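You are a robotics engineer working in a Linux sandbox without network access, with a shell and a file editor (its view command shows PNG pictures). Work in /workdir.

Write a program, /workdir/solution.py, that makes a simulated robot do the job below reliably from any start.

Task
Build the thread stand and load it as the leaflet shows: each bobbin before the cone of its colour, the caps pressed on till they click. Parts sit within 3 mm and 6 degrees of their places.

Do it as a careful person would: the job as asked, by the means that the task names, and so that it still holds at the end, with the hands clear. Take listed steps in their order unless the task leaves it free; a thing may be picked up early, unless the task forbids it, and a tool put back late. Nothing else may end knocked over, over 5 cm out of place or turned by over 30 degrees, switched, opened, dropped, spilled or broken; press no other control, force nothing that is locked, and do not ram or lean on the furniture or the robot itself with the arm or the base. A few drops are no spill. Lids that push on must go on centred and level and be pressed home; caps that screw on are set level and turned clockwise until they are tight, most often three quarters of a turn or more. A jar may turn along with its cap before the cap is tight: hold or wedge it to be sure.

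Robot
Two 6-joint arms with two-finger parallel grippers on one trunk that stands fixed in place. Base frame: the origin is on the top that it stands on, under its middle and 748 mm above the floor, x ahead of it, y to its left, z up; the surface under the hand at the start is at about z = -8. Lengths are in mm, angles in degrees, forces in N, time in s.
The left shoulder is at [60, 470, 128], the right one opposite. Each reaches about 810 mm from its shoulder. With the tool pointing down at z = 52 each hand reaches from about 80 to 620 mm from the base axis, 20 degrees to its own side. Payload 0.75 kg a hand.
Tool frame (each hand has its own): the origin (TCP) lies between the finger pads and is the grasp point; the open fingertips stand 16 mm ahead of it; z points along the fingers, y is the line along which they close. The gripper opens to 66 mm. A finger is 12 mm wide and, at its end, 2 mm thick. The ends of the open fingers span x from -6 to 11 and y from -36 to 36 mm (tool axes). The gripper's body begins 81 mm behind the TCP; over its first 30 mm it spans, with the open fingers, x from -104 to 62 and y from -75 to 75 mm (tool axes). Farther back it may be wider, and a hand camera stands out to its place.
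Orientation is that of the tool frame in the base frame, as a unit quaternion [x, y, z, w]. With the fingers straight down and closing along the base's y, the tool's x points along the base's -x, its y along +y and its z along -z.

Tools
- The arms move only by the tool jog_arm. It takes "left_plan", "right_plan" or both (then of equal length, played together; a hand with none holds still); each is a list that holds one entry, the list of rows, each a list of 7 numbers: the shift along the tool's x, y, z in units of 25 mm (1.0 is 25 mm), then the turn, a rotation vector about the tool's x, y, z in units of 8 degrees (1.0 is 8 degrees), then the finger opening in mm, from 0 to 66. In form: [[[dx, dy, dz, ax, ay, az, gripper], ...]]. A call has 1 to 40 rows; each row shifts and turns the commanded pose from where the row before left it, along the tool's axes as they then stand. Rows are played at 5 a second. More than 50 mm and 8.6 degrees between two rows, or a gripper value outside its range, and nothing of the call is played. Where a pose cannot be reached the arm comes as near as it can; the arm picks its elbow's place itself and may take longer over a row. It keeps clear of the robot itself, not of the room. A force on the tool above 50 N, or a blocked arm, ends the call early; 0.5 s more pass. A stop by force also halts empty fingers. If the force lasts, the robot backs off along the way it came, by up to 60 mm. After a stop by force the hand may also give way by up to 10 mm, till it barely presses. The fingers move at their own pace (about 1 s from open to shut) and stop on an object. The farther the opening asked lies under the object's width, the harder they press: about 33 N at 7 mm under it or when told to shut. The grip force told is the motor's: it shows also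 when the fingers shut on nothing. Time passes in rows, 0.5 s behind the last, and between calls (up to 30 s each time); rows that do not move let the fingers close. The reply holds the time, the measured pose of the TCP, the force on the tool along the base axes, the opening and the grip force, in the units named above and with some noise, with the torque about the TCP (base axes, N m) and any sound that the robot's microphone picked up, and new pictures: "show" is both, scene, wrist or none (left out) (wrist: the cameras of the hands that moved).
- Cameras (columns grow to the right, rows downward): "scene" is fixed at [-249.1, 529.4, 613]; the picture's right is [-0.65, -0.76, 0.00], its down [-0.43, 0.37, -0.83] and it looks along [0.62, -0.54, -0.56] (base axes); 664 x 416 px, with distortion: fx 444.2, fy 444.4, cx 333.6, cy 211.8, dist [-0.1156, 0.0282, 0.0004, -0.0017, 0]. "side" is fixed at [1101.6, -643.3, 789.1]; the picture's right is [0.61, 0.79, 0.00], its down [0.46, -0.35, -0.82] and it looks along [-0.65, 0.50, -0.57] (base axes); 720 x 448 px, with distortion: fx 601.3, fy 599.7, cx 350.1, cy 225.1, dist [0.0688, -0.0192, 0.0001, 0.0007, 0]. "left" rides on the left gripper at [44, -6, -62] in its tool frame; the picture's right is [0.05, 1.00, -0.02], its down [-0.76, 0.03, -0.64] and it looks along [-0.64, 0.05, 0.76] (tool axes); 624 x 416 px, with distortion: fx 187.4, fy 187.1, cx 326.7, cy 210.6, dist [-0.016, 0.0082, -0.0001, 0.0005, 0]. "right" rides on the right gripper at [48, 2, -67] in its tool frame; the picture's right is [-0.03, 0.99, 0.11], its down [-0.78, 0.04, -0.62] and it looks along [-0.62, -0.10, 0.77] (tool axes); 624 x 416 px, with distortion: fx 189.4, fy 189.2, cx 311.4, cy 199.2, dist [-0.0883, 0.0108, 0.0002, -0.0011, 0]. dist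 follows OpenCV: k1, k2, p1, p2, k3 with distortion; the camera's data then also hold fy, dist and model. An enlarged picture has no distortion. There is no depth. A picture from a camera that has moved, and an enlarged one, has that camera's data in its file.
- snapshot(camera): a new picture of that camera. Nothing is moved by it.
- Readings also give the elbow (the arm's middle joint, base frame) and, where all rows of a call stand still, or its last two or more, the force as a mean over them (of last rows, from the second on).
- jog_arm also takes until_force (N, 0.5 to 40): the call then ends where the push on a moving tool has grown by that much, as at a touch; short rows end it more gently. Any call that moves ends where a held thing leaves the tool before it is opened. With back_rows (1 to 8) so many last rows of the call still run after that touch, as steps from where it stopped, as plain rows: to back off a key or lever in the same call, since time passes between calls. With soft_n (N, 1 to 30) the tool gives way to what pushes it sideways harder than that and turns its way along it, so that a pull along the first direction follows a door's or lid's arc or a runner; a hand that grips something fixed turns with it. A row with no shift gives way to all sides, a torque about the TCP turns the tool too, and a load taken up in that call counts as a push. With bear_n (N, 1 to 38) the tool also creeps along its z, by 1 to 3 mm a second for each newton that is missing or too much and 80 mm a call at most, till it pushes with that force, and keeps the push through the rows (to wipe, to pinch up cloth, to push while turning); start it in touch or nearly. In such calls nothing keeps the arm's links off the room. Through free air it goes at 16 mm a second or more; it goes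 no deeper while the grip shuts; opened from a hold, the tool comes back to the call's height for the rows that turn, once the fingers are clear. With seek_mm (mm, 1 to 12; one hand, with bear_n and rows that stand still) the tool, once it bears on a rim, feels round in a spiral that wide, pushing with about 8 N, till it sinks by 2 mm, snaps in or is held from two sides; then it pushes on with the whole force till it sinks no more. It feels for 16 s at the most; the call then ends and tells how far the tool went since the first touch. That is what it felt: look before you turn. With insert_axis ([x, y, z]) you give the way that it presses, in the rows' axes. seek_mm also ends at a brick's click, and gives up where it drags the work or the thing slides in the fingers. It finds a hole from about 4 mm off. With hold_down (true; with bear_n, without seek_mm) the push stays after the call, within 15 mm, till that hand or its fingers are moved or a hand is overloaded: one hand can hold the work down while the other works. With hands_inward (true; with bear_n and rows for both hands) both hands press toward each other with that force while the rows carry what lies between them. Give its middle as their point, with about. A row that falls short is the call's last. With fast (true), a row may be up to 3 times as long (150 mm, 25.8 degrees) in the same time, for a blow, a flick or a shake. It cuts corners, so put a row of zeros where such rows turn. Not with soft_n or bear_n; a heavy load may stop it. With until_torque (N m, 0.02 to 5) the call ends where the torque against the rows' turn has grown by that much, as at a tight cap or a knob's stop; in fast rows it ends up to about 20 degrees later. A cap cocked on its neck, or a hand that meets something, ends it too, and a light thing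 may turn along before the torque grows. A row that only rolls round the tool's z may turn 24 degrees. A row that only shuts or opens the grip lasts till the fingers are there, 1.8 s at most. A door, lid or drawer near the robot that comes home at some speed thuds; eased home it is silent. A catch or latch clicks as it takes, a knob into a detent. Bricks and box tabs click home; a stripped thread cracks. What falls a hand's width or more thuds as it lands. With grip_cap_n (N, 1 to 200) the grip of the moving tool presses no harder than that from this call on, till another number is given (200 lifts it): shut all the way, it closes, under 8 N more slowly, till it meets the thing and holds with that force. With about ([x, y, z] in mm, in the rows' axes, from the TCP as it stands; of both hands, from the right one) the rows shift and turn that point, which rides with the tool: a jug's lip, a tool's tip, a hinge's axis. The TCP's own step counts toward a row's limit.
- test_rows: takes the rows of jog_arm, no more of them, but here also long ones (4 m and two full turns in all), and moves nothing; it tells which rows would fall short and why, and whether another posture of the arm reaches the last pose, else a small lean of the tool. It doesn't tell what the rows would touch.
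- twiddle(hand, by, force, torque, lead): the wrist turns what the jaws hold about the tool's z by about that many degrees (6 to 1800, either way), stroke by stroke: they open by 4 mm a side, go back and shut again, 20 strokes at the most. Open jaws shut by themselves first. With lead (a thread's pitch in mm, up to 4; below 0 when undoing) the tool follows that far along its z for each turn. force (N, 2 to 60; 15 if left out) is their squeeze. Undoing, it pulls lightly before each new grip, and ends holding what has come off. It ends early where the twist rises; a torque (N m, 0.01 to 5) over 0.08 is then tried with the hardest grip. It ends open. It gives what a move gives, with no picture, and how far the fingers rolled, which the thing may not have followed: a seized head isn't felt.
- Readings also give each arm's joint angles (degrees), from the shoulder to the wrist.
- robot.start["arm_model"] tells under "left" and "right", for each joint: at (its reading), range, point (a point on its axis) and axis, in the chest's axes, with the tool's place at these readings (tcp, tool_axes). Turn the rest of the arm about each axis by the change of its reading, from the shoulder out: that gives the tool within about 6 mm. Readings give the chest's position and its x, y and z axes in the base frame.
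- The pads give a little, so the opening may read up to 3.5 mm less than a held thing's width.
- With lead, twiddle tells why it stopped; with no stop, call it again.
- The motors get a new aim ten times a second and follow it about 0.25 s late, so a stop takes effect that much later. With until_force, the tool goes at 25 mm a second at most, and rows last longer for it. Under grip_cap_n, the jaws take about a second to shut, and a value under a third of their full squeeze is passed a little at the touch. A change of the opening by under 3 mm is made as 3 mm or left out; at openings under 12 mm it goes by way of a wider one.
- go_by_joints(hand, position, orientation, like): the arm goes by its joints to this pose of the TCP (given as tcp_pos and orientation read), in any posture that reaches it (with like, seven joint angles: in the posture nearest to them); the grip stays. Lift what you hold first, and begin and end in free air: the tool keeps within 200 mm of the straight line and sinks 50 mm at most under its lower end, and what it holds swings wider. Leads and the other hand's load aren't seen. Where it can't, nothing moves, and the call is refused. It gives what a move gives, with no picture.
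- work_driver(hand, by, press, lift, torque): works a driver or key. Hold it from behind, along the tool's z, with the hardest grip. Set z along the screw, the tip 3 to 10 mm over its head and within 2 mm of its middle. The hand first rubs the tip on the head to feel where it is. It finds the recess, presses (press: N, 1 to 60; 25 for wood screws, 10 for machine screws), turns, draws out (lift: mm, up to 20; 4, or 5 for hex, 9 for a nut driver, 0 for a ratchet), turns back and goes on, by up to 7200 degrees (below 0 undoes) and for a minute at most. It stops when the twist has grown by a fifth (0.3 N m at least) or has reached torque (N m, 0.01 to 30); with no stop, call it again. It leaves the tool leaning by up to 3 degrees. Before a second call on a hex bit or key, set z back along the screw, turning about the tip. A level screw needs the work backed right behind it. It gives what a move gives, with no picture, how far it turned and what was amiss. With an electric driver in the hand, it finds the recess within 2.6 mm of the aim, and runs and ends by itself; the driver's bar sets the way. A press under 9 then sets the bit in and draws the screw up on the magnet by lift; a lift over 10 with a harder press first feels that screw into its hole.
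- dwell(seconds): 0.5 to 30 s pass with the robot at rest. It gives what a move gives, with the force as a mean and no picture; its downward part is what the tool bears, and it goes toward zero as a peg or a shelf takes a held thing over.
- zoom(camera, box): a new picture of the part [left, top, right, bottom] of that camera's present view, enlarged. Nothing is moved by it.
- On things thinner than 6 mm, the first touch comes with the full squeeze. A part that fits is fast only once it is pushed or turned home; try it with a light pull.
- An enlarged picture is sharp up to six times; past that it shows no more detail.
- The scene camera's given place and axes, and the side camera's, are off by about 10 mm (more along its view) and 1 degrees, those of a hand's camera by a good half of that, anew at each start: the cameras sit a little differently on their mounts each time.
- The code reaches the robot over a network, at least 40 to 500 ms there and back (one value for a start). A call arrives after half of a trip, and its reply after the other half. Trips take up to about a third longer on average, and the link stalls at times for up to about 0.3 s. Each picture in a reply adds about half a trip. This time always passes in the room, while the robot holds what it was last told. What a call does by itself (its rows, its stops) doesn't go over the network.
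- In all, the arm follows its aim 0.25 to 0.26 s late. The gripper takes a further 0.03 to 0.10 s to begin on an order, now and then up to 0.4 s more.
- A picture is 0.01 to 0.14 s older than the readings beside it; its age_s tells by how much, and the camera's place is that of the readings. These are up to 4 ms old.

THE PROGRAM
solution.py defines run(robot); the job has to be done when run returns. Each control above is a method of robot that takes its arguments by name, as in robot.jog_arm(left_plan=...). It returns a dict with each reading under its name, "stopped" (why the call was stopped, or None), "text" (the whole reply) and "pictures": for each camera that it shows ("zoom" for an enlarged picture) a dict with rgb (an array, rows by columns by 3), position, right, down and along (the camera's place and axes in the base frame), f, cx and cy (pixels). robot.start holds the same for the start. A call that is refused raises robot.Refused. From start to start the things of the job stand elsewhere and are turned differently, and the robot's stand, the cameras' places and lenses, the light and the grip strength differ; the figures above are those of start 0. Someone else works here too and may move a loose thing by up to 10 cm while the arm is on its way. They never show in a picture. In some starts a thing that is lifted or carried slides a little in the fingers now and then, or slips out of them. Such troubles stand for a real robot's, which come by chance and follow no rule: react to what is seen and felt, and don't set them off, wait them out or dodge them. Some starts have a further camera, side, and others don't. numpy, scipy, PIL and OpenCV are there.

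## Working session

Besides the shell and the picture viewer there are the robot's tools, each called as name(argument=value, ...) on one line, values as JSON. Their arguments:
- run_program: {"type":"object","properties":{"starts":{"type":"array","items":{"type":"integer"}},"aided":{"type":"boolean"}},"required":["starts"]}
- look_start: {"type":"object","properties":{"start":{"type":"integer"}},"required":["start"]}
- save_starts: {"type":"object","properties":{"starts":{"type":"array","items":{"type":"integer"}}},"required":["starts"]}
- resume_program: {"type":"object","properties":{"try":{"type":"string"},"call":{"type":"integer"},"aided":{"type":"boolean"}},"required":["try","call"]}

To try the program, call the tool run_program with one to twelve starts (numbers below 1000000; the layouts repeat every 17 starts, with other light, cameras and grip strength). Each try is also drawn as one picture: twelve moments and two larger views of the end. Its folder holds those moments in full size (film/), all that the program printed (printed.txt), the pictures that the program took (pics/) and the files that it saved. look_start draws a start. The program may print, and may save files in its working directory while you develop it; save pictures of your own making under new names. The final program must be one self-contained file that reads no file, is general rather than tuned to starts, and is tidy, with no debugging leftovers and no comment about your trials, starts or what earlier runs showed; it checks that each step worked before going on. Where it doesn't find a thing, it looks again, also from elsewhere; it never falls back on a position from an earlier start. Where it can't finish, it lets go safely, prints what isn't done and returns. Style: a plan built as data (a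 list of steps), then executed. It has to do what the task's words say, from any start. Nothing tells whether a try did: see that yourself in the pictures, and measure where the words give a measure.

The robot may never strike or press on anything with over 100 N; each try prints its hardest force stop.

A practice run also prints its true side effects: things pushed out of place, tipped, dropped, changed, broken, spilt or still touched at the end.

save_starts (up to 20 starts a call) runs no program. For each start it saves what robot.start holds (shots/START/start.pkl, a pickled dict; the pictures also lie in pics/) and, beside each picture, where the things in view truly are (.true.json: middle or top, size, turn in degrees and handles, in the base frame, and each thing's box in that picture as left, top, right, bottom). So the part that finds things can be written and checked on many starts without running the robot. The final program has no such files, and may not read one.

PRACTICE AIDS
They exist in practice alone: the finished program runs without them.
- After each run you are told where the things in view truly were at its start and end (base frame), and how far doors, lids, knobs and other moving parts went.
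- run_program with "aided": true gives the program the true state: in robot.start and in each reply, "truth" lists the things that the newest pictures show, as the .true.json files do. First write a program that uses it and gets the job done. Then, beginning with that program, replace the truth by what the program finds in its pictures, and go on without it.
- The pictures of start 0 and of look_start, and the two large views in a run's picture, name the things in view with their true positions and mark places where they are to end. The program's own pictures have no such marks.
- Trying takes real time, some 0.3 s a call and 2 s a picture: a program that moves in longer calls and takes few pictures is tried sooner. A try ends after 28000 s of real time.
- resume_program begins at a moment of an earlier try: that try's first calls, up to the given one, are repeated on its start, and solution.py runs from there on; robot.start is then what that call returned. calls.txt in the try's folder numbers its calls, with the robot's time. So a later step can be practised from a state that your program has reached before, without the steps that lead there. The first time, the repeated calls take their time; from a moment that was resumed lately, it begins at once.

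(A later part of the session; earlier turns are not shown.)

View /workdir/view/scenes.png

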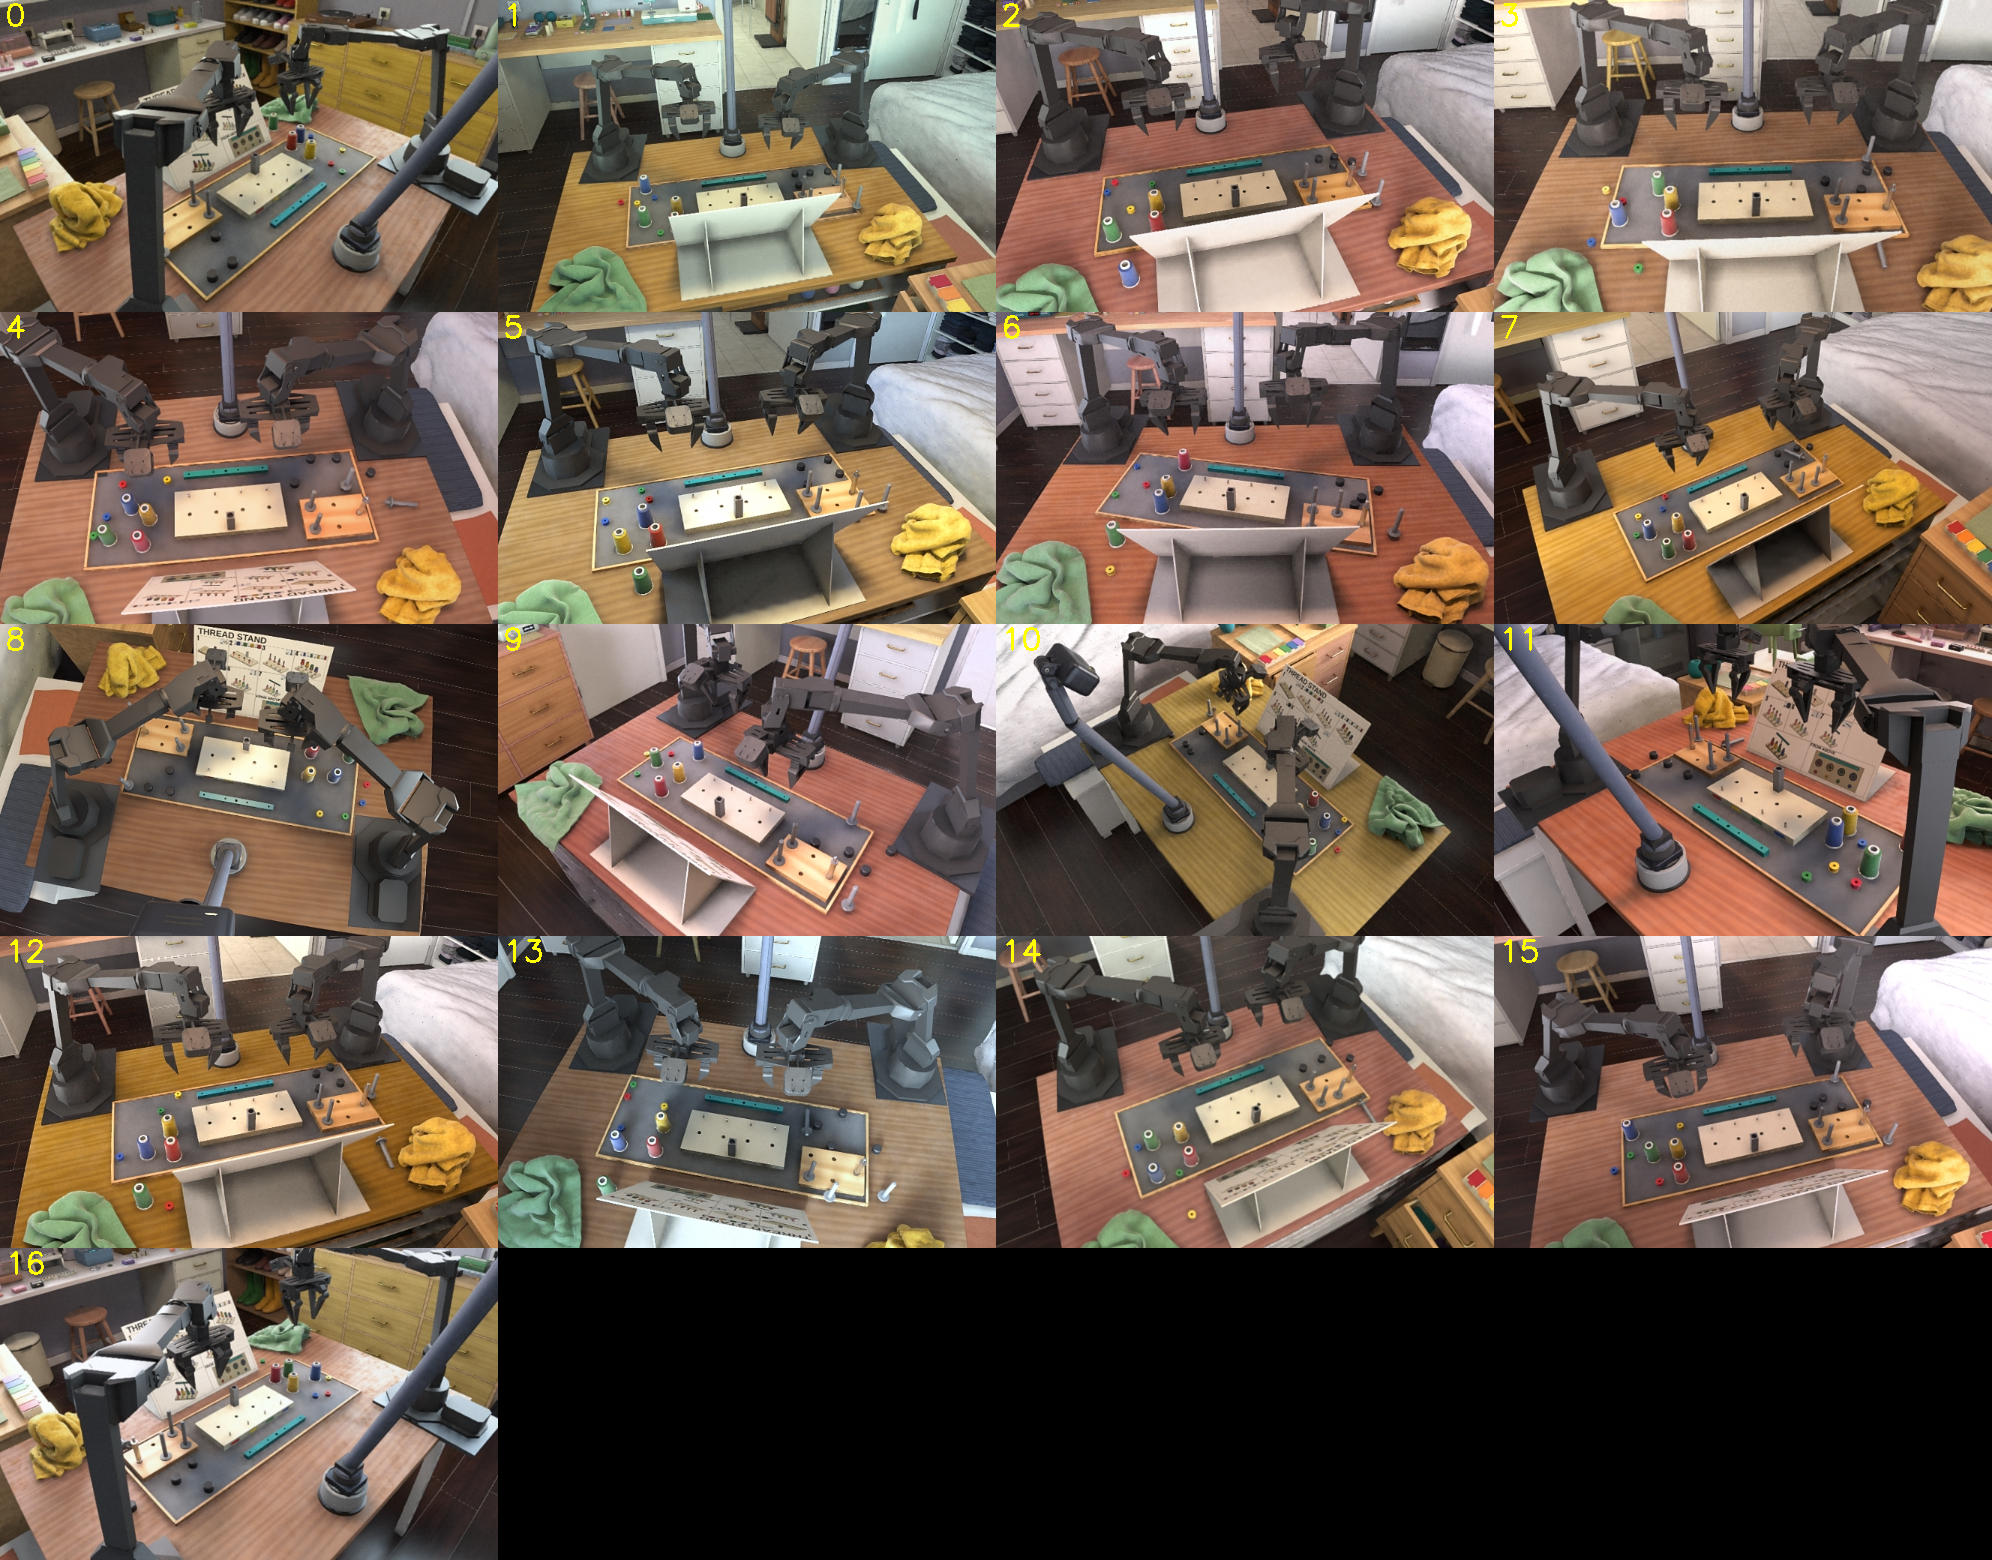

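```bash
cd /workdir && cat > solution.py <<'EOF'
import numpy as np, cv2, pickle
from scipy.spatial.transform import Rotation as Ro
def run(robot):
    r=robot.start
    print(r.keys())
    print(r.get('truth'))
    def save(n,p): cv2.imwrite(n+'.png',p['rgb'][...,::-1])
    z=robot.zoom(camera='right',box=[270,190,560,400]); print(z['text']); print({k:v for k,v in z['pictures']['zoom'].items() if k!='rgb'}, z['pictures']['zoom']['rgb'].shape)
    # left away, right to the middle and tilt
    rows=[[0,0.6,-0.2,0,0,0,66]]*8
    r=robot.jog_arm(left_plan=[rows],right_plan=[[[0,0.6,0,0,0,0,66]]*8],show='wrist'); print(r['text'])
    r=robot.jog_arm(right_plan=[[[-0.35,0,0,0,0,0,66]]*8],show='wrist'); print(r['text'])
    z=robot.zoom(camera='right',box=[170,130,450,400])
    r=robot.jog_arm(right_plan=[[[0,0,0,0,-0.6,0,66]]*8],show='wrist'); print(r['text'])
    z=robot.zoom(camera='right',box=[120,0,520,280])
    r=robot.jog_arm(right_plan=[[[0,0,-0.3,0,-0.4,0,66]]*8],show='both'); print(r['text'])
    z=robot.zoom(camera='right',box=[120,0,520,250])
    z=robot.zoom(camera='left',box=[200,0,450,200])
    print(z.get('truth'))
EOF
```

```text
(no output)
```

run_program(starts=[0], aided=true)

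```text
start 0: the program ran to its end; ended at 8 s after 9 calls; force stops 0; side effects: none; picture: runs/003_start0/film.png
truly, at the start (base frame, mm): thread stand base middle [318.0, -11.0, 40.0], turned -85.0 degrees; spool pin middle [274.0, 351.0, 50.0], turned -146.0 degrees; red thread cone middle [414.0, -211.0, 29.0], turned -85.0 degrees; red bobbin middle [262.0, -237.0, 3.0], turned -89.0 degrees; spool pin middle [403.0, 360.0, 50.0], turned -78.0 degrees; yellow thread cone middle [337.0, -218.0, 29.0], turned -85.0 degrees; yellow bobbin middle [287.0, -331.0, 3.0], turned -159.0 degrees; spool pin middle [313.0, 197.0, 47.0], turned 168.0 degrees; green thread cone middle [561.0, -265.0, 24.0], turned -138.0 degrees; green bobbin middle [212.0, -229.0, 3.0], turned -146.0 degrees; spool pin middle [376.0, 203.0, 47.0], turned -118.0 degrees; blue thread cone middle [427.0, -265.0, 29.0], turned -179.0 degrees; blue bobbin middle [417.0, -317.0, 3.0], turned 43.0 degrees; mast rod middle [334.0, 322.0, 48.0], turned -160.0 degrees; thread guide bar middle [198.0, -22.0, 4.0], turned -85.0 degrees; spool cap middle [160.0, 242.0, 7.0], turned 16.0 degrees
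truly, at the end (base frame, mm): thread stand base middle [318.0, -11.0, 40.0], turned -85.0 degrees; spool pin middle [274.0, 351.0, 50.0], turned -146.0 degrees; red thread cone middle [414.0, -211.0, 29.0], turned -85.0 degrees; red bobbin middle [262.0, -237.0, 3.0], turned -89.0 degrees; spool pin middle [403.0, 360.0, 50.0], turned -78.0 degrees; yellow thread cone middle [337.0, -218.0, 29.0], turned -85.0 degrees; yellow bobbin middle [287.0, -331.0, 3.0], turned -159.0 degrees; spool pin middle [313.0, 197.0, 47.0], turned 168.0 degrees; green thread cone middle [561.0, -265.0, 24.0], turned -138.0 degrees; green bobbin middle [212.0, -229.0, 3.0], turned -146.0 degrees; spool pin middle [376.0, 203.0, 47.0], turned -118.0 degrees; blue thread cone middle [427.0, -265.0, 29.0], turned -179.0 degrees; blue bobbin middle [417.0, -317.0, 3.0], turned 43.0 degrees; mast rod middle [334.0, 322.0, 48.0], turned -160.0 degrees; thread guide bar middle [198.0, -22.0, 4.0], turned -85.0 degrees; spool cap middle [160.0, 242.0, 7.0], turned 16.0 degrees
 0.1
right_joint angles: [84.4, 22.1, 0.0, 77.5, -64.2, 80.8, 94.7]
right_elbow: [76.9, -302.9, 384.1]
right joints allow a turn about the tool's z of: [80.0, -270.0]
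chest position: [0.0, 0.1, 127.8]
chest axes: [[1.0, 0.0, 0.0], [0.0, 1.0, 0.0], [0.0, 0.0, 1.0]]
[{'name': 'thread stand base', 'centre': [318.0, -11.0, 40.0], 'size': [280.0, 128.0, 85.0], 'yaw': -85.0, 'tilt': 0, 'foot_top_z': [-3.0, 82.0]}, {'name': 'spool pin', 'centre': [274.0, 351.0, 50.0], 'size': [31.0, 31.0, 95.0], 'yaw': -146.0, 'tilt': 0, 'foot_top_z': [2.0, 97.0]}, {'name': 'red thread cone', 'centre': [414.0, -211.0, 29.0], 'size': [41.0, 39.0, 64.0], 'yaw': -85.0, 'tilt': 0, 'foot_top_z': [-3.0, 61.0]}, {'name': 'red bobbin', 'centre': [262.0, -237.0, 3.0], 'size': [20.0, 20.0, 11.0], 'yaw': -89.0, 'tilt': 0, 'foot_top_z': [-3.0, 9.0]}, {'name': 'spool pin', 'centre': [403.0, 360.0, 50.0], 'size': [31.0, 31.0, 95.0], 'yaw': -78.0, 'tilt': 0, 'foot_top_z': [2.0, 97.0]}, {'name': 'yellow thread cone', 'centre': [337.0, -218.0, 29.0], 'size': [41.0, 39.0, 64.0], 'yaw': -85.0, 'tilt': 0, 'foot_top_z': [-3.0, 61.0]}, {'name': 'yellow bobbin', 'centre': [287.0, -331.0, 3.0], 'size': [20.0, 20.0, 11.0], 'yaw': -159.0, 'tilt': 0, 'foot_top_z': [-3.0, 9.0]}, {'name': 'spool pin', 'centre': [313.0, 197.0, 47.0], 'size': [31.0, 31.0, 95.0], 'yaw': 168.0, 'tilt': 0, 'foot_top_z': [-1.0, 94.0]}, {'name': 'green thread cone', 'centre': [561.0, -265.0, 24.0], 'size': [41.0, 39.0, 64.0], 'yaw': -138.0, 'tilt': 0, 'foot_top_z': [-8.0, 55.0]}, {'name': 'green bobbin', 'centre': [212.0, -229.0, 3.0], 'size': [20.0, 20.0, 11.0], 'yaw': -146.0, 'tilt': 0, 'foot_top_z': [-3.0, 9.0]}, {'name': 'spool pin', 'centre': [376.0, 203.0, 47.0], 'size': [31.0, 31.0, 95.0], 'yaw': -118.0, 'tilt': 0, 'foot_top_z': [-1.0, 94.0]}, {'name': 'blue thread cone', 'centre': [427.0, -265.0, 29.0], 'size': [41.0, 39.0, 64.0], 'yaw': -179.0, 'tilt': 0, 'foot_top_z': [-3.0, 61.0]}, {'name': 'blue bobbin',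 'centre': [417.0, -317.0, 3.0], 'size': [20.0, 20.0, 11.0], 'yaw': 43.0, 'tilt': 0, 'foot_top_z': [-3.0, 9.0]}, {'name': 'mast rod', 'centre': [334.0, 322.0, 48.0], 'size': [17.0, 17.0, 99.0], 'yaw': -160.0, 'tilt': 0, 'foot_top_z': [-2.0, 97.0]}, {'name': 'thread guide bar', 'centre': [198.0, -22.0, 4.0], 'size': [232.0, 17.0, 14.0], 'yaw': -85.0, 'tilt': 0, 'foot_top_z': [-3.0, 11.0]}, {'name': 'spool cap', 'centre': [160.0, 242.0, 7.0], 'size': [25.0, 25.0, 18.0], 'yaw': 16.0, 'tilt': 0, 'foot_top_z': [-3.0, 16.0]}]
```

```bash
cd /workdir && ls -R runs/003_start0; cat runs/003_start0/calls.txt | cut -c1-200; grep -v "^\[{" runs/003_start0/printed.txt | cut -c1-600 | head -70
```

```text
runs/003_start0:
calls.txt
film
film.png
pics
printed.txt
solution.py

runs/003_start0/film:
00_0s.png
01_0s.png
02_5s.png
03_5s.png
04_5s.png
05_5s.png
06_8s.png
07_8s.png
08_8s.png
09_8s.png
10_8s.png
11_8s.png

runs/003_start0/pics:
000_left.json
000_left.png
000_right.json
000_right.png
000_scene.json
000_scene.png
000_side.json
000_side.png
001_zoom.json
001_zoom.png
002_left.json
002_left.png
002_right.json
002_right.png
003_right.json
003_right.png
004_zoom.json
004_zoom.png
005_right.json
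005_right.png
007_zoom.json
007_zoom.png
008_right.json
008_right.png
008_scene.json
008_scene.png
009_zoom.json
009_zoom.png
010_zoom.json
010_zoom.png
1 0.1 s zoom
2 2.4 s jog_arm
3 3.2 s jog_arm
4 3.3 s zoom
5 5.5 s jog_arm
6 5.5 s zoom
7 7.7 s jog_arm
8 7.9 s zoom
9 7.9 s zoom
dict_keys(['stopped', 'text', 'time', 'left_tcp_pos', 'left_orientation', 'left_contact_force', 'left_wrist_torque', 'left_width', 'left_grasp_force', 'left_joint angles', 'left_elbow', 'right_tcp_pos', 'right_orientation', 'right_contact_force', 'right_wrist_torque', 'right_width', 'right_grasp_force', 'right_joint angles', 'right_elbow', 'chest position', 'chest axes', 'truth', 'pictures', 'arm_model'])
1.61 times; it has an f, cx and cy of its own
{'position': array([ 280.4, -127.3,  281.7]), 'right': array([ 0.0246,  0.9923, -0.1211]), 'down': array([0.7858, 0.0557, 0.6159]), 'along': array([ 0.618 , -0.1104, -0.7784]), 'f': 305.2, 'cx': 102.9, 'cy': 17.6, 'age_s': 0.04} (414, 624, 3)
time: 2.4
left_tcp_pos: [331.4, 238.0, 252.9]
left_orientation: [0.003, 1.0, 0.007, -0.007]
left_contact_force: [3.4, -3.6, 1.4]
left_wrist_torque: [-0.13, -0.11, 0.02]
left_width: 66.0
left_grasp_force: 0.1
left_joint angles: [40.6, 0.5, 0.0, 84.7, -0.1, 95.9, 40.3]
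left_elbow: [106.9, 429.8, 428.0]
right_tcp_pos: [328.5, -12.1, 216.2]
right_orientation: [-0.004, 1.0, -0.004, -0.003]
right_contact_force: [-1.5, -2.3, 0.4]
right_wrist_torque: [0.12, -0.03, 0.0]
right_width: 66.0
right_grasp_force: 0.1
right_joint angles: [59.6, 49.1, 0.0, 13.8, 0.0, 117.7, 59.1]
right_elbow: [194.0, -241.0, 279.0]
left joints allow a turn about the tool's z of: [210.0, -130.0]
right joints allow a turn about the tool's z of: [110.0, -230.0]
chest position: [0.0, 0.1, 127.8]
chest axes: [[1.0, 0.0, 0.0], [0.0, 1.0, 0.0], [0.0, 0.0, 1.0]]
time: 3.2
left_tcp_pos: [331.4, 238.2, 253.0]
left_orientation: [0.003, 1.0, 0.007, -0.007]
left_contact_force: [3.6, -3.2, 1.3]
left_wrist_torque: [-0.16, -0.1, 0.01]
left_width: 66.0
left_grasp_force: 0.1
left_joint angles: [40.6, 0.5, 0.0, 84.7, -0.1, 96.0, 40.2]
left_elbow: [106.9, 429.8, 428.0]
right_tcp_pos: [328.7, -11.7, 213.6]
right_orientation: [-0.004, 1.0, -0.007, -0.003]
right_contact_force: [-1.0, -1.6, 0.3]
right_wrist_torque: [0.13, -0.03, 0.01]
right_width: 66.0
right_grasp_force: 0.0
right_joint angles: [59.6, 50.0, 0.0, 12.5, 0.0, 118.4, 59.1]
right_elbow: [196.0, -239.0, 274.8]
right hand out of reach, approached as far as the arm can: row 1 (row 1: the arm is stretched; short by 6.0 mm and 0.0 degrees)
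right joints allow a turn about the tool's z of: [110.0, -230.0]
chest position: [0.0, 0.1, 127.8]
chest axes: [[1.0, 0.0, 0.0], [0.0, 1.0, 0.0], [0.0, 0.0, 1.0]]
time: 5.5
left_tcp_pos: [331.4, 238.2, 253.1]
left_orientation: [0.003, 1.0, 0.007, -0.007]
left_contact_force: [4.8, -2.9, 1.4]
left_wrist_torque: [-0.18, -0.09, 0.0]
left_width: 66.0
left_grasp_force: 0.1
left_joint angles: [40.6, 0.5, 0.0, 84.7, -0.1, 96.0, 40.2]
left_elbow: [106.9, 429.8, 428.0]
right_tcp_pos: [329.0, -11.1, 202.9]
right_orientation: [-0.007, 0.947, -0.015, 0.32]
right_contact_force: [2.2, 7.7, 1.6]
right_wrist_torque: [-0.1, 0.01, -0.04]
right_width: 66.0
right_grasp_force: 0.1
right_joint angles: [72.3, 26.4, 0.0, 65.2, -36.5, 79.3, 75.4]
right_elbow: [116.9, -291.9, 370.1]
right joints allow a turn about the tool's z of: [100.0, -250.0]
chest position: [0.0, 0.1, 127.8]
chest axes: [[1.0, 0.0, 0.0], [0.0, 1.0, 0.0], [0.0, 0.0, 1.0]]
time: 7.7
left_tcp_pos: [331.4, 238.2, 253.1]
left_orientation: [0.003, 1.0, 0.007, -0.007]
left_contact_force: [2.8, -3.1, 1.9]
left_wrist_torque: [-0.13, -0.11, -0.02]
```

View /workdir/runs/003_start0/film.png

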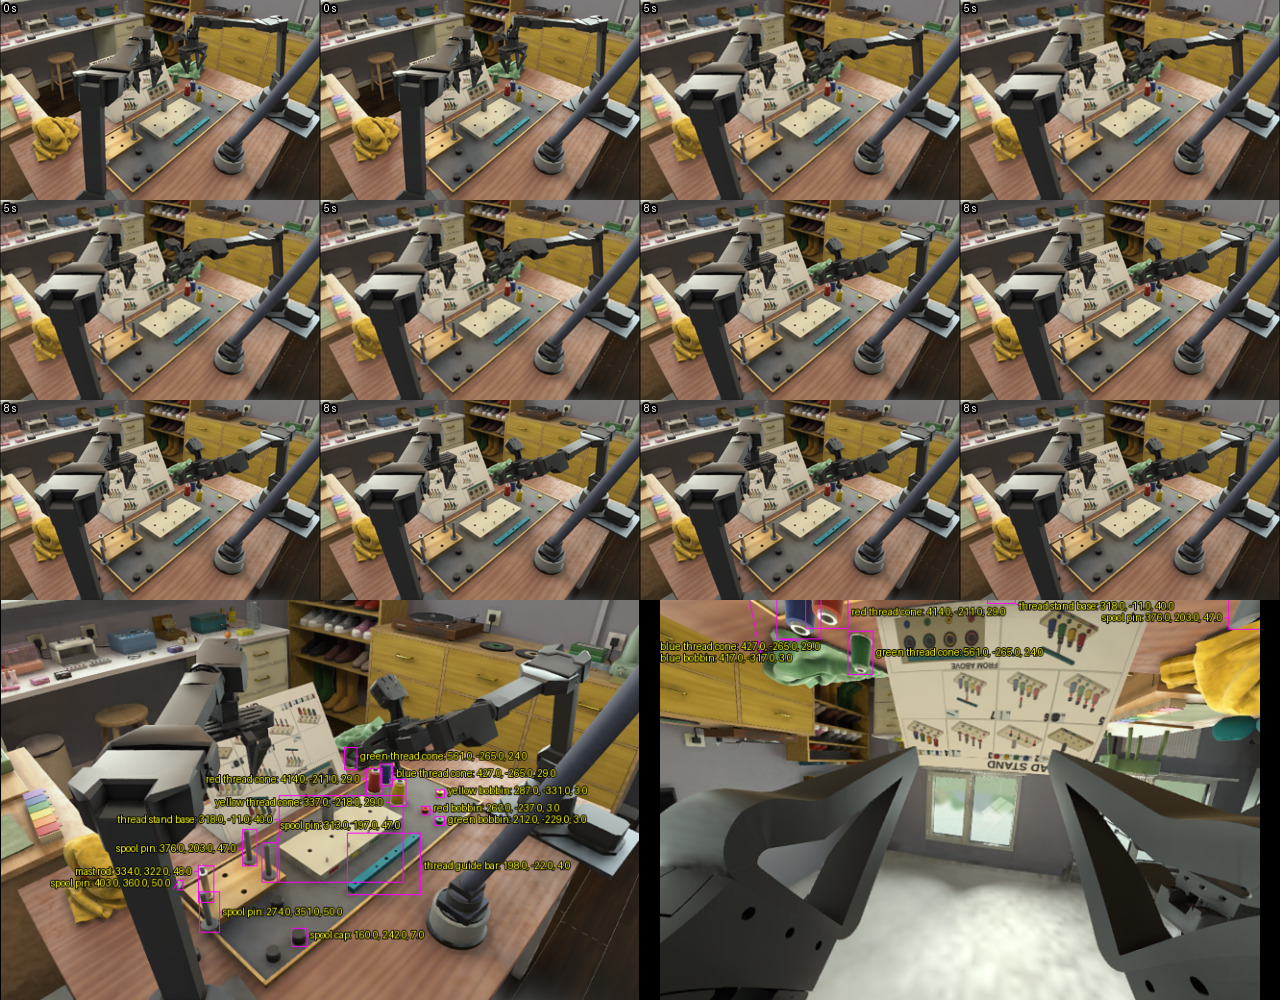

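```bash
cd /workdir && cat > dev/mont.py <<'EOF'
import sys,cv2,numpy as np
# usage: mont.py out cols width [rot] files...
out,cols,w=sys.argv[1],int(sys.argv[2]),int(sys.argv[3]); fs=sys.argv[4:]
rot=False
if fs[0]=='rot': rot=True; fs=fs[1:]
ims=[]
for f in fs:
    im=cv2.imread(f)
    if im is None: print('missing',f); continue
    if rot: im=im[::-1,::-1]
    h=w*2//3
    s=min(w/im.shape[1],h/im.shape[0])
    im=cv2.resize(im,None,fx=s,fy=s,interpolation=cv2.INTER_AREA if s<1 else cv2.INTER_CUBIC)
    c=np.zeros((h,w,3),np.uint8); c[:im.shape[0],:im.shape[1]]=im[:h,:w]
    p=f.split('/'); lab=p[-1][:-4]
    if p[0]=='runs': lab=p[1].replace('start','s')+' '+lab
    cv2.putText(c,lab,(3,14),0,.45,(0,0,0),3);cv2.putText(c,lab,(3,14),0,.45,(0,255,255),1)
    ims.append(c)
while len(ims)%cols: ims.append(ims[0]*0)
cv2.imwrite(out,np.vstack([np.hstack(ims[i:i+cols]) for i in range(0,len(ims),cols)]))
EOF
python3 dev/mont.py view/a.png 2 800 rot runs/003_start0/pics/{001_zoom,004_zoom,007_zoom,009_zoom,010_zoom,002_left}.png
```

```text
(no output)
```

View /workdir/view/a.png

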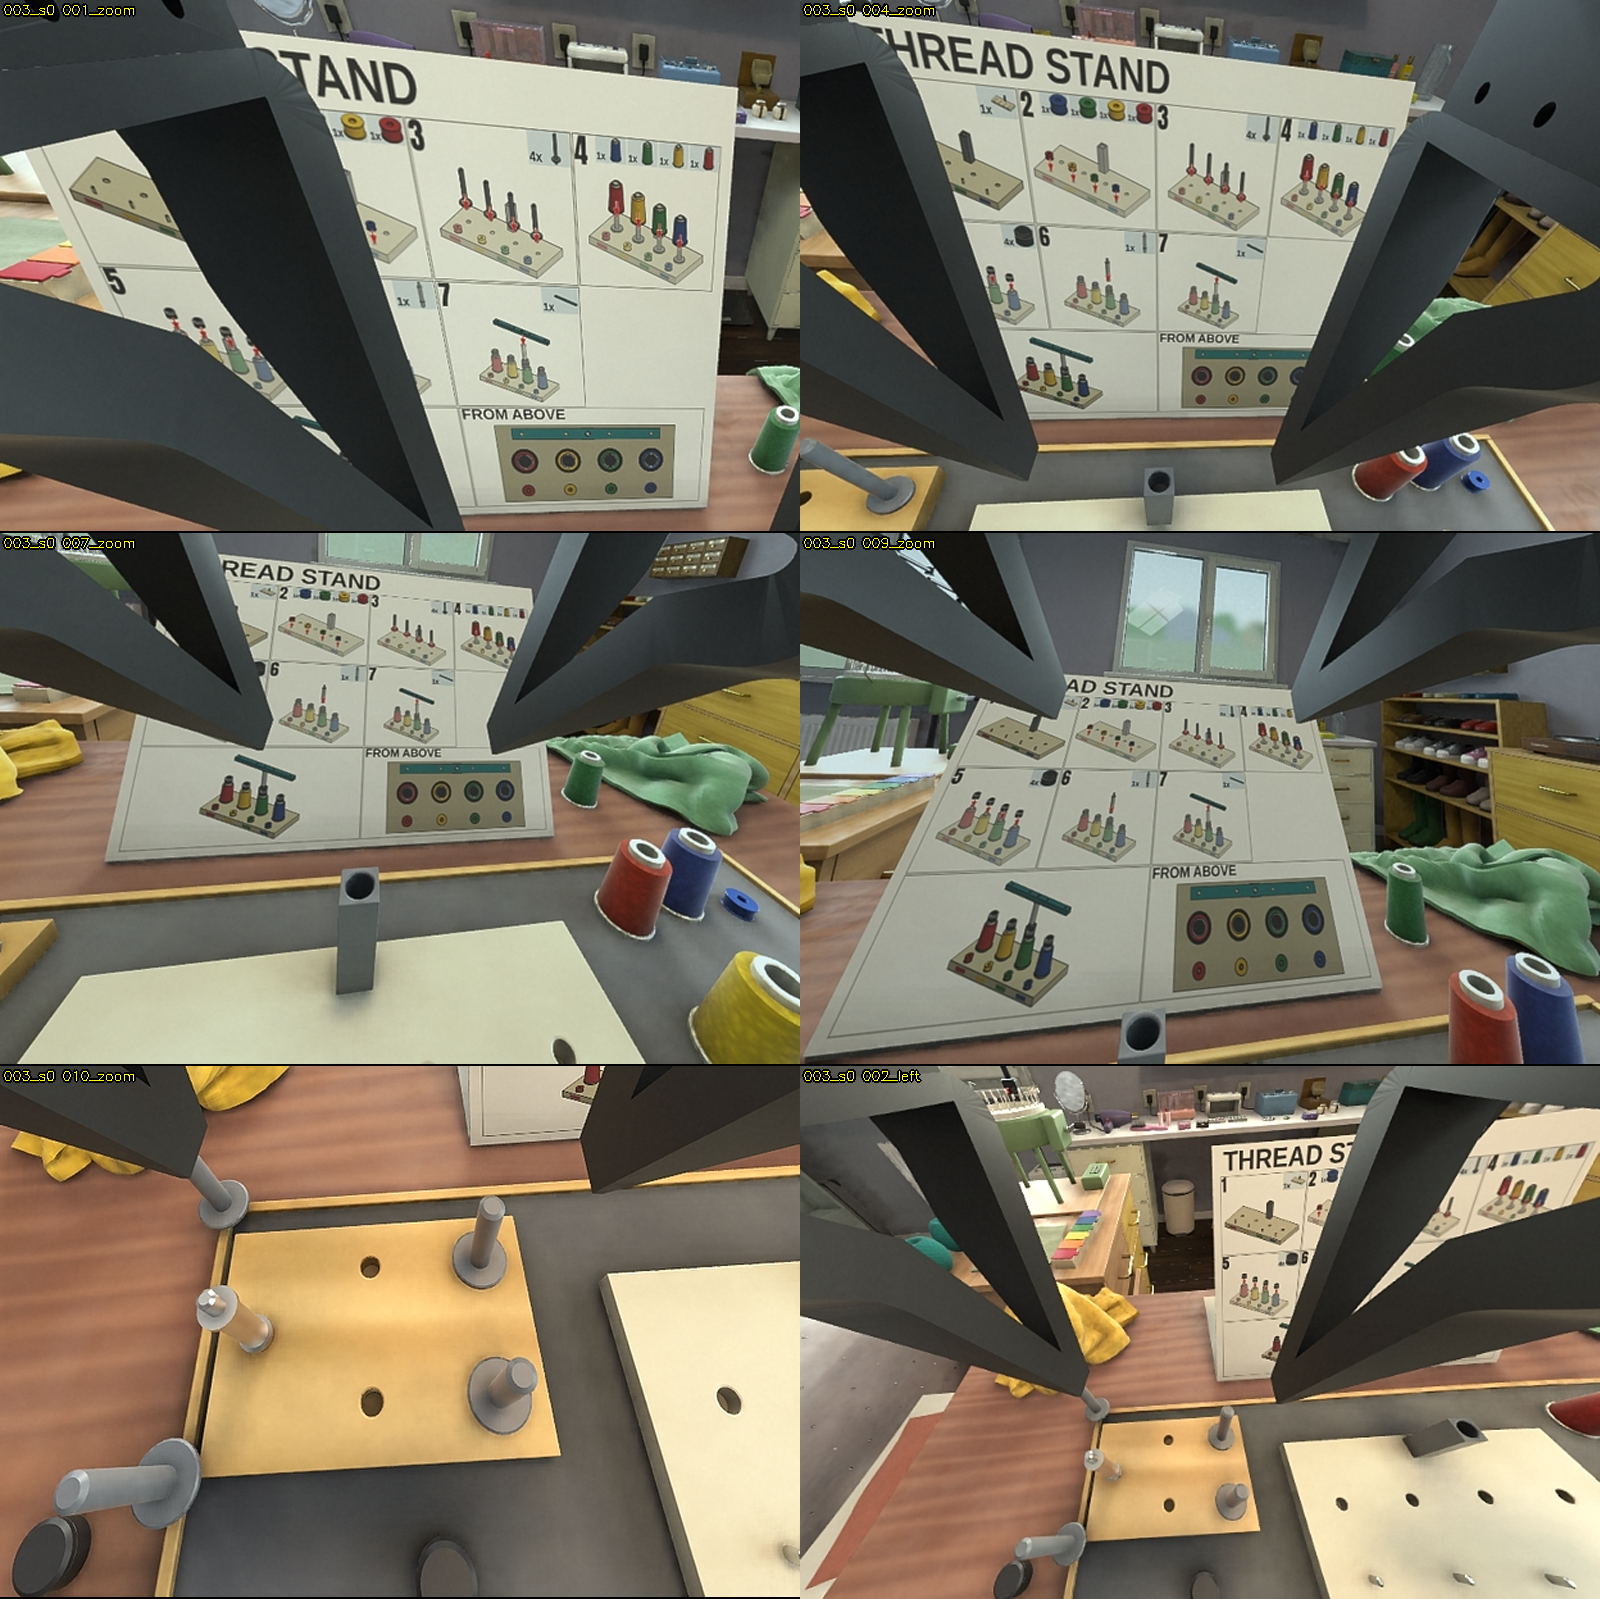

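save_starts(starts=[17,18,19,20,21,22,23,24,25,26,27,28,29,30,31,32,33,34,51,68])

```text
shots/17: start.pkl, pics/000_scene.true.json, pics/000_right.true.json, pics/000_left.true.json, pics/000_side.true.json
shots/18: start.pkl, pics/000_scene.true.json, pics/000_right.true.json, pics/000_left.true.json, pics/000_side.true.json
shots/19: start.pkl, pics/000_scene.true.json, pics/000_right.true.json, pics/000_left.true.json, pics/000_side.true.json
shots/20: start.pkl, pics/000_scene.true.json, pics/000_right.true.json, pics/000_left.true.json, pics/000_side.true.json
shots/21: start.pkl, pics/000_scene.true.json, pics/000_right.true.json, pics/000_left.true.json, pics/000_side.true.json
shots/22: start.pkl, pics/000_scene.true.json, pics/000_right.true.json, pics/000_left.true.json, pics/000_side.true.json
shots/23: start.pkl, pics/000_scene.true.json, pics/000_right.true.json, pics/000_left.true.json, pics/000_side.true.json
shots/24: start.pkl, pics/000_scene.true.json, pics/000_right.true.json, pics/000_left.true.json, pics/000_side.true.json
shots/25: start.pkl, pics/000_scene.true.json, pics/000_right.true.json, pics/000_left.true.json, pics/000_side.true.json
shots/26: start.pkl, pics/000_scene.true.json, pics/000_right.true.json, pics/000_left.true.json, pics/000_side.true.json
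shots/27: start.pkl, pics/000_scene.true.json, pics/000_right.true.json, pics/000_left.true.json, pics/000_side.true.json
shots/28: start.pkl, pics/000_scene.true.json, pics/000_right.true.json, pics/000_left.true.json, pics/000_side.true.json
shots/29: start.pkl, pics/000_scene.true.json, pics/000_right.true.json, pics/000_left.true.json, pics/000_side.true.json
shots/30: start.pkl, pics/000_scene.true.json, pics/000_right.true.json, pics/000_left.true.json, pics/000_side.true.json
shots/31: start.pkl, pics/000_scene.true.json, pics/000_right.true.json, pics/000_left.true.json, pics/000_side.true.json
shots/32: start.pkl, pics/000_scene.true.json, pics/000_right.true.json, pics/000_left.true.json, pics/000_side.true.json
shots/33: start.pkl, pics/000_scene.true.json, pics/000_right.true.json, pics/000_left.true.json, pics/000_side.true.json
shots/34: start.pkl, pics/000_scene.true.json, pics/000_right.true.json, pics/000_left.true.json, pics/000_side.true.json
shots/51: start.pkl, pics/000_scene.true.json, pics/000_right.true.json, pics/000_left.true.json, pics/000_side.true.json
shots/68: start.pkl, pics/000_scene.true.json, pics/000_right.true.json, pics/000_left.true.json, pics/000_side.true.json
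```

```bash
cd /workdir && cat > dev/common.py <<'EOF'
import json,glob,pickle,numpy as np,cv2,sys,os
from scipy.spatial.transform import Rotation as Ro
np.set_printoptions(precision=2,suppress=True,linewidth=170)
def truth(s):
    things={}
    for f in glob.glob(f'/workdir/shots/{s}/pics/*.true.json'):
        for t in json.load(open(f))['things']:
            things[(t['name'],tuple(t['centre']))]=t
    return [things[k] for k in sorted(things)]
def start(s): return pickle.load(open(f'/workdir/shots/{s}/start.pkl','rb'))
def saved(): return sorted(int(x) for x in os.listdir('/workdir/shots'))
EOF
python3 - <<'EOF'
import sys; sys.path.insert(0,'/workdir/dev')
from common import *
for s in saved():
    d=start(s); T=truth(s)
    b=[t for t in T if 'base' in t['name']][0]
    o=[]
    for h in('left','right'):
        R=Ro.from_quat(d[h+'_orientation']).as_matrix(); p=d['pictures'][h]
        o.append(str(np.round(R.T@(p['position']-d[h+'_tcp_pos'])).astype(int))+str(np.round(R.T@p['along'],2))+' f%.0f'%p['f']+str(p['rgb'].shape[:2]))
    print(s,len(d['pictures']),[int(x) for x in b['centre']],int(b['size'][0]),int(b['yaw']),*o,[(t['name'][-6:],t['tilt']) for t in T if t['tilt']],len(T))
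EOF
```

```text
0 4 [318, -11, 40] 280 -85 [ 44  -7 -61][-0.64  0.05  0.77] f187(416, 624) [ 47   2 -67][-0.62 -0.1   0.77] f189(416, 624) [] 16
1 4 [334, 4, 47] 284 -84 [ 51  -2 -68][-0.63  0.09  0.77] f159(416, 624) [ 47   1 -65][-0.54  0.02  0.84] f190(416, 624) [] 16
2 4 [367, 9, 41] 269 -89 [ 52   1 -66][-0.6   0.02  0.8 ] f164(416, 624) [ 51   1 -68][-0.5  -0.07  0.86] f221(416, 624) [] 16
3 4 [373, -4, 46] 276 -89 [ 46  -1 -62][-0.56 -0.01  0.83] f192(416, 624) [ 52   7 -65][-0.53 -0.07  0.85] f176(416, 624) [('ol pin', 97)] 16
4 4 [306, -21, 42] 285 -88 [ 56  -4 -68][-0.53  0.02  0.85] f190(416, 624) [ 47   0 -67][-0.56 -0.07  0.82] f186(416, 624) [('ol pin', 97)] 16
5 4 [338, -17, 41] 275 -89 [ 49  -7 -66][-0.54 -0.02  0.84] f194(416, 624) [ 49   8 -66][-0.57 -0.08  0.82] f306(416, 624) [] 16
6 4 [337, 4, 46] 279 -100 [ 46  -4 -67][-0.63  0.03  0.77] f274(416, 624) [ 47   0 -63][-0.57 -0.06  0.82] f195(416, 624) [] 16
7 4 [339, -4, 39] 274 -87 [ 53   3 -63][-0.52  0.06  0.85] f178(416, 624) [ 54   5 -68][-0.58 -0.07  0.81] f195(416, 624) [('ol pin', 97)] 16
8 4 [281, -8, 47] 270 -93 [ 46   4 -62][-0.56  0.06  0.82] f189(416, 624) [ 51   6 -65][-0.62 -0.11  0.77] f192(416, 624) [] 16
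9 4 [333, -41, 39] 274 -86 [ 53  -2 -64][-0.55  0.01  0.84] f213(416, 624) [ 49   7 -68][-0.56 -0.01  0.83] f201(416, 624) [] 16
10 4 [325, -15, 39] 273 -84 [ 48  -7 -64][-0.61  0.09  0.79] f197(416, 624) [ 51   0 -65][-0.51 -0.08  0.86] f228(416, 624) [] 16
11 4 [297, -13, 44] 283 -91 [ 46  -3 -63][-0.63 -0.03  0.78] f173(416, 624) [ 51   4 -63][-0.51 -0.09  0.85] f182(416, 624) [('ol pin', 1), ('ol pin', 97)] 16
12 4 [296, -3, 43] 279 -90 [ 47  -8 -64][-0.52  0.06  0.85] f189(416, 624) [ 53  -5 -64][-0.54 -0.1   0.83] f275(416, 624) [('ol pin', 97)] 16
13 4 [358, -33, 43] 269 -94 [ 45   0 -64][-0.55 -0.03  0.84] f176(416, 624) [ 50   8 -63][-0.56 -0.07  0.82] f270(416, 624) [('ol pin', 97)] 16
14 4 [352, -8, 43] 285 -83 [ 46  -9 -62][-0.52 -0.01  0.85] f206(416, 624) [ 47   3 -69][-0.53 -0.06  0.84] f197(416, 624) [('ol pin', 97)] 16
15 4 [373, 96, 47] 279 -87 [ 49  -1 -66][-0.53  0.08  0.84] f192(416, 624) [ 51   7 -68][-0.51 -0.09  0.86] f206(416, 624) [] 16
16 4 [358, -13, 38] 272 -86 [ 48  -2 -62][-0.58  0.01  0.82] f168(416, 624) [ 52   4 -65][-0.53 -0.09  0.84] f204(416, 624) [('ol pin', 97)] 16
17 4 [318, -11, 40] 280 -85 [ 51  -5 -64][-0.64  0.07  0.77] f169(416, 624) [ 51  -4 -66][-0.62 -0.1   0.78] f201(416, 624) [] 16
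18 4 [334, 4, 47] 284 -84 [ 51  -7 -64][-0.6   0.01  0.8 ] f192(416, 624) [ 48   2 -62][-0.64 -0.02  0.77] f246(416, 624) [] 16
19 4 [367, 9, 41] 269 -89 [ 50  -3 -67][-0.64 -0.02  0.77] f177(416, 624) [ 51  -1 -68][-0.52  0.    0.85] f259(416, 624) [] 16
20 4 [373, -4, 46] 276 -89 [ 47  -9 -64][-0.51  0.03  0.86] f206(416, 624) [ 49   8 -67][-0.54 -0.07  0.84] f197(416, 624) [('ol pin', 97)] 16
21 4 [306, -21, 42] 285 -88 [ 48   3 -61][-0.52  0.05  0.85] f222(416, 624) [ 55  -1 -69][-0.51 -0.08  0.86] f209(416, 624) [('ol pin', 97)] 16
22 4 [338, -17, 41] 275 -89 [ 49   3 -66][-0.63  0.05  0.77] f191(416, 624) [ 47  -4 -63][-0.63 -0.1   0.77] f265(416, 624) [] 16
23 4 [337, 4, 46] 279 -100 [ 50  -1 -63][-0.59  0.08  0.8 ] f204(416, 624) [ 48   7 -65][-0.54 -0.1   0.84] f211(416, 624) [] 16
24 4 [339, -4, 39] 274 -87 [ 48  -8 -68][-0.6  -0.03  0.8 ] f199(416, 624) [ 53  -2 -68][-0.6 -0.   0.8] f209(416, 624) [('ol pin', 97)] 16
25 4 [281, -8, 47] 270 -93 [ 55  -8 -67][-0.52  0.09  0.85] f184(416, 624) [ 44   2 -63][-0.51 -0.09  0.86] f230(416, 624) [] 16
26 4 [333, -41, 39] 274 -86 [ 47   0 -67][-0.55  0.06  0.83] f174(416, 624) [ 48   9 -66][-0.57  0.03  0.82] f157(416, 624) [] 16
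27 4 [325, -15, 39] 273 -84 [ 46  -1 -63][-0.54  0.05  0.84] f220(416, 624) [ 47   0 -67][-0.54  0.03  0.84] f223(416, 624) [] 16
28 4 [297, -13, 44] 283 -91 [ 45   0 -63][-0.58  0.04  0.81] f177(416, 624) [ 48  -2 -67][-0.58  0.01  0.81] f199(416, 624) [('ol pin', 1), ('ol pin', 97)] 16
29 4 [296, -3, 43] 279 -90 [ 51  -4 -66][-0.55  0.04  0.83] f179(416, 624) [ 48   5 -68][-0.62 -0.08  0.78] f230(416, 624) [('ol pin', 97)] 16
30 4 [358, -33, 43] 269 -94 [ 47   3 -68][-0.61  0.1   0.79] f206(416, 624) [ 48   3 -63][-0.52 -0.01  0.85] f188(416, 624) [('ol pin', 97)] 16
31 4 [352, -8, 43] 285 -83 [ 52  -9 -62][-0.55  0.1   0.83] f227(416, 624) [ 48   7 -68][-0.57 -0.04  0.82] f204(416, 624) [('ol pin', 97)] 16
32 4 [373, 96, 47] 279 -87 [ 50  -8 -64][-0.55  0.03  0.84] f210(416, 624) [ 52   1 -66][-0.51 -0.07  0.86] f202(416, 624) [] 16
33 4 [358, -13, 38] 272 -86 [ 55  -5 -68][-0.56 -0.03  0.83] f198(416, 624) [ 49   4 -63][-0.62 -0.09  0.78] f245(416, 624) [('ol pin', 97)] 16
34 4 [318, -11, 40] 280 -85 [ 47   0 -62][-0.54  0.04  0.84] f202(416, 624) [ 49   7 -69][-0.58  0.03  0.81] f184(416, 624) [] 16
51 4 [318, -11, 40] 280 -85 [ 49   1 -65][-0.53  0.02  0.85] f196(416, 624) [ 49  -4 -69][-0.63 -0.02  0.77] f200(416, 624) [] 16
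68 4 [318, -11, 40] 280 -85 [ 45  -2 -59][-0.64  0.02  0.77] f201(416, 624) [ 45   8 -63][-0.51 -0.04  0.86] f159(416, 624) [] 16
```

```bash
cd /workdir && cat >> dev/common.py <<'EOF'
def camR(p): return np.array([p['right'],p['down'],p['along']]).T
def proj(p,X):
    X=np.asarray(X,float); c=(X-np.asarray(p['position']))@camR(p)
    x,y=c[...,0]/c[...,2],c[...,1]/c[...,2]
    if p.get('dist') is not None:
        k1,k2,p1,p2,k3=p['dist']; r=x*x+y*y; g=1+k1*r+k2*r*r+k3*r**3
        x,y=x*g+2*p1*x*y+p2*(r+2*x*x),y*g+p1*(r+2*y*y)+2*p2*x*y
    return np.stack([p['f']*x+p['cx'],p.get('fy',p['f'])*y+p['cy']],-1)
def grid(ims,cols):
    ims=list(ims)
    while len(ims)%cols: ims.append(ims[0]*0)
    return np.vstack([np.hstack(ims[i:i+cols]) for i in range(0,len(ims),cols)])
EOF
python3 - <<'EOF'
import sys; sys.path.insert(0,'/workdir/dev')
from common import *
ims=[]
for s in saved():
    d=start(s); T=truth(s)
    b=[t for t in T if 'base' in t['name']][0]
    p=d['pictures']['right']
    im=p['rgb'][::-1,::-1][20:260,60:420].copy()
    im=cv2.resize(im,(300,200))
    cv2.putText(im,str(s),(5,25),0,.8,(255,255,0),2); ims.append(im)
cv2.imwrite('/workdir/view/a.png',grid(ims[:36],6)[...,::-1])
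EOF
```

```text
(no output)
```

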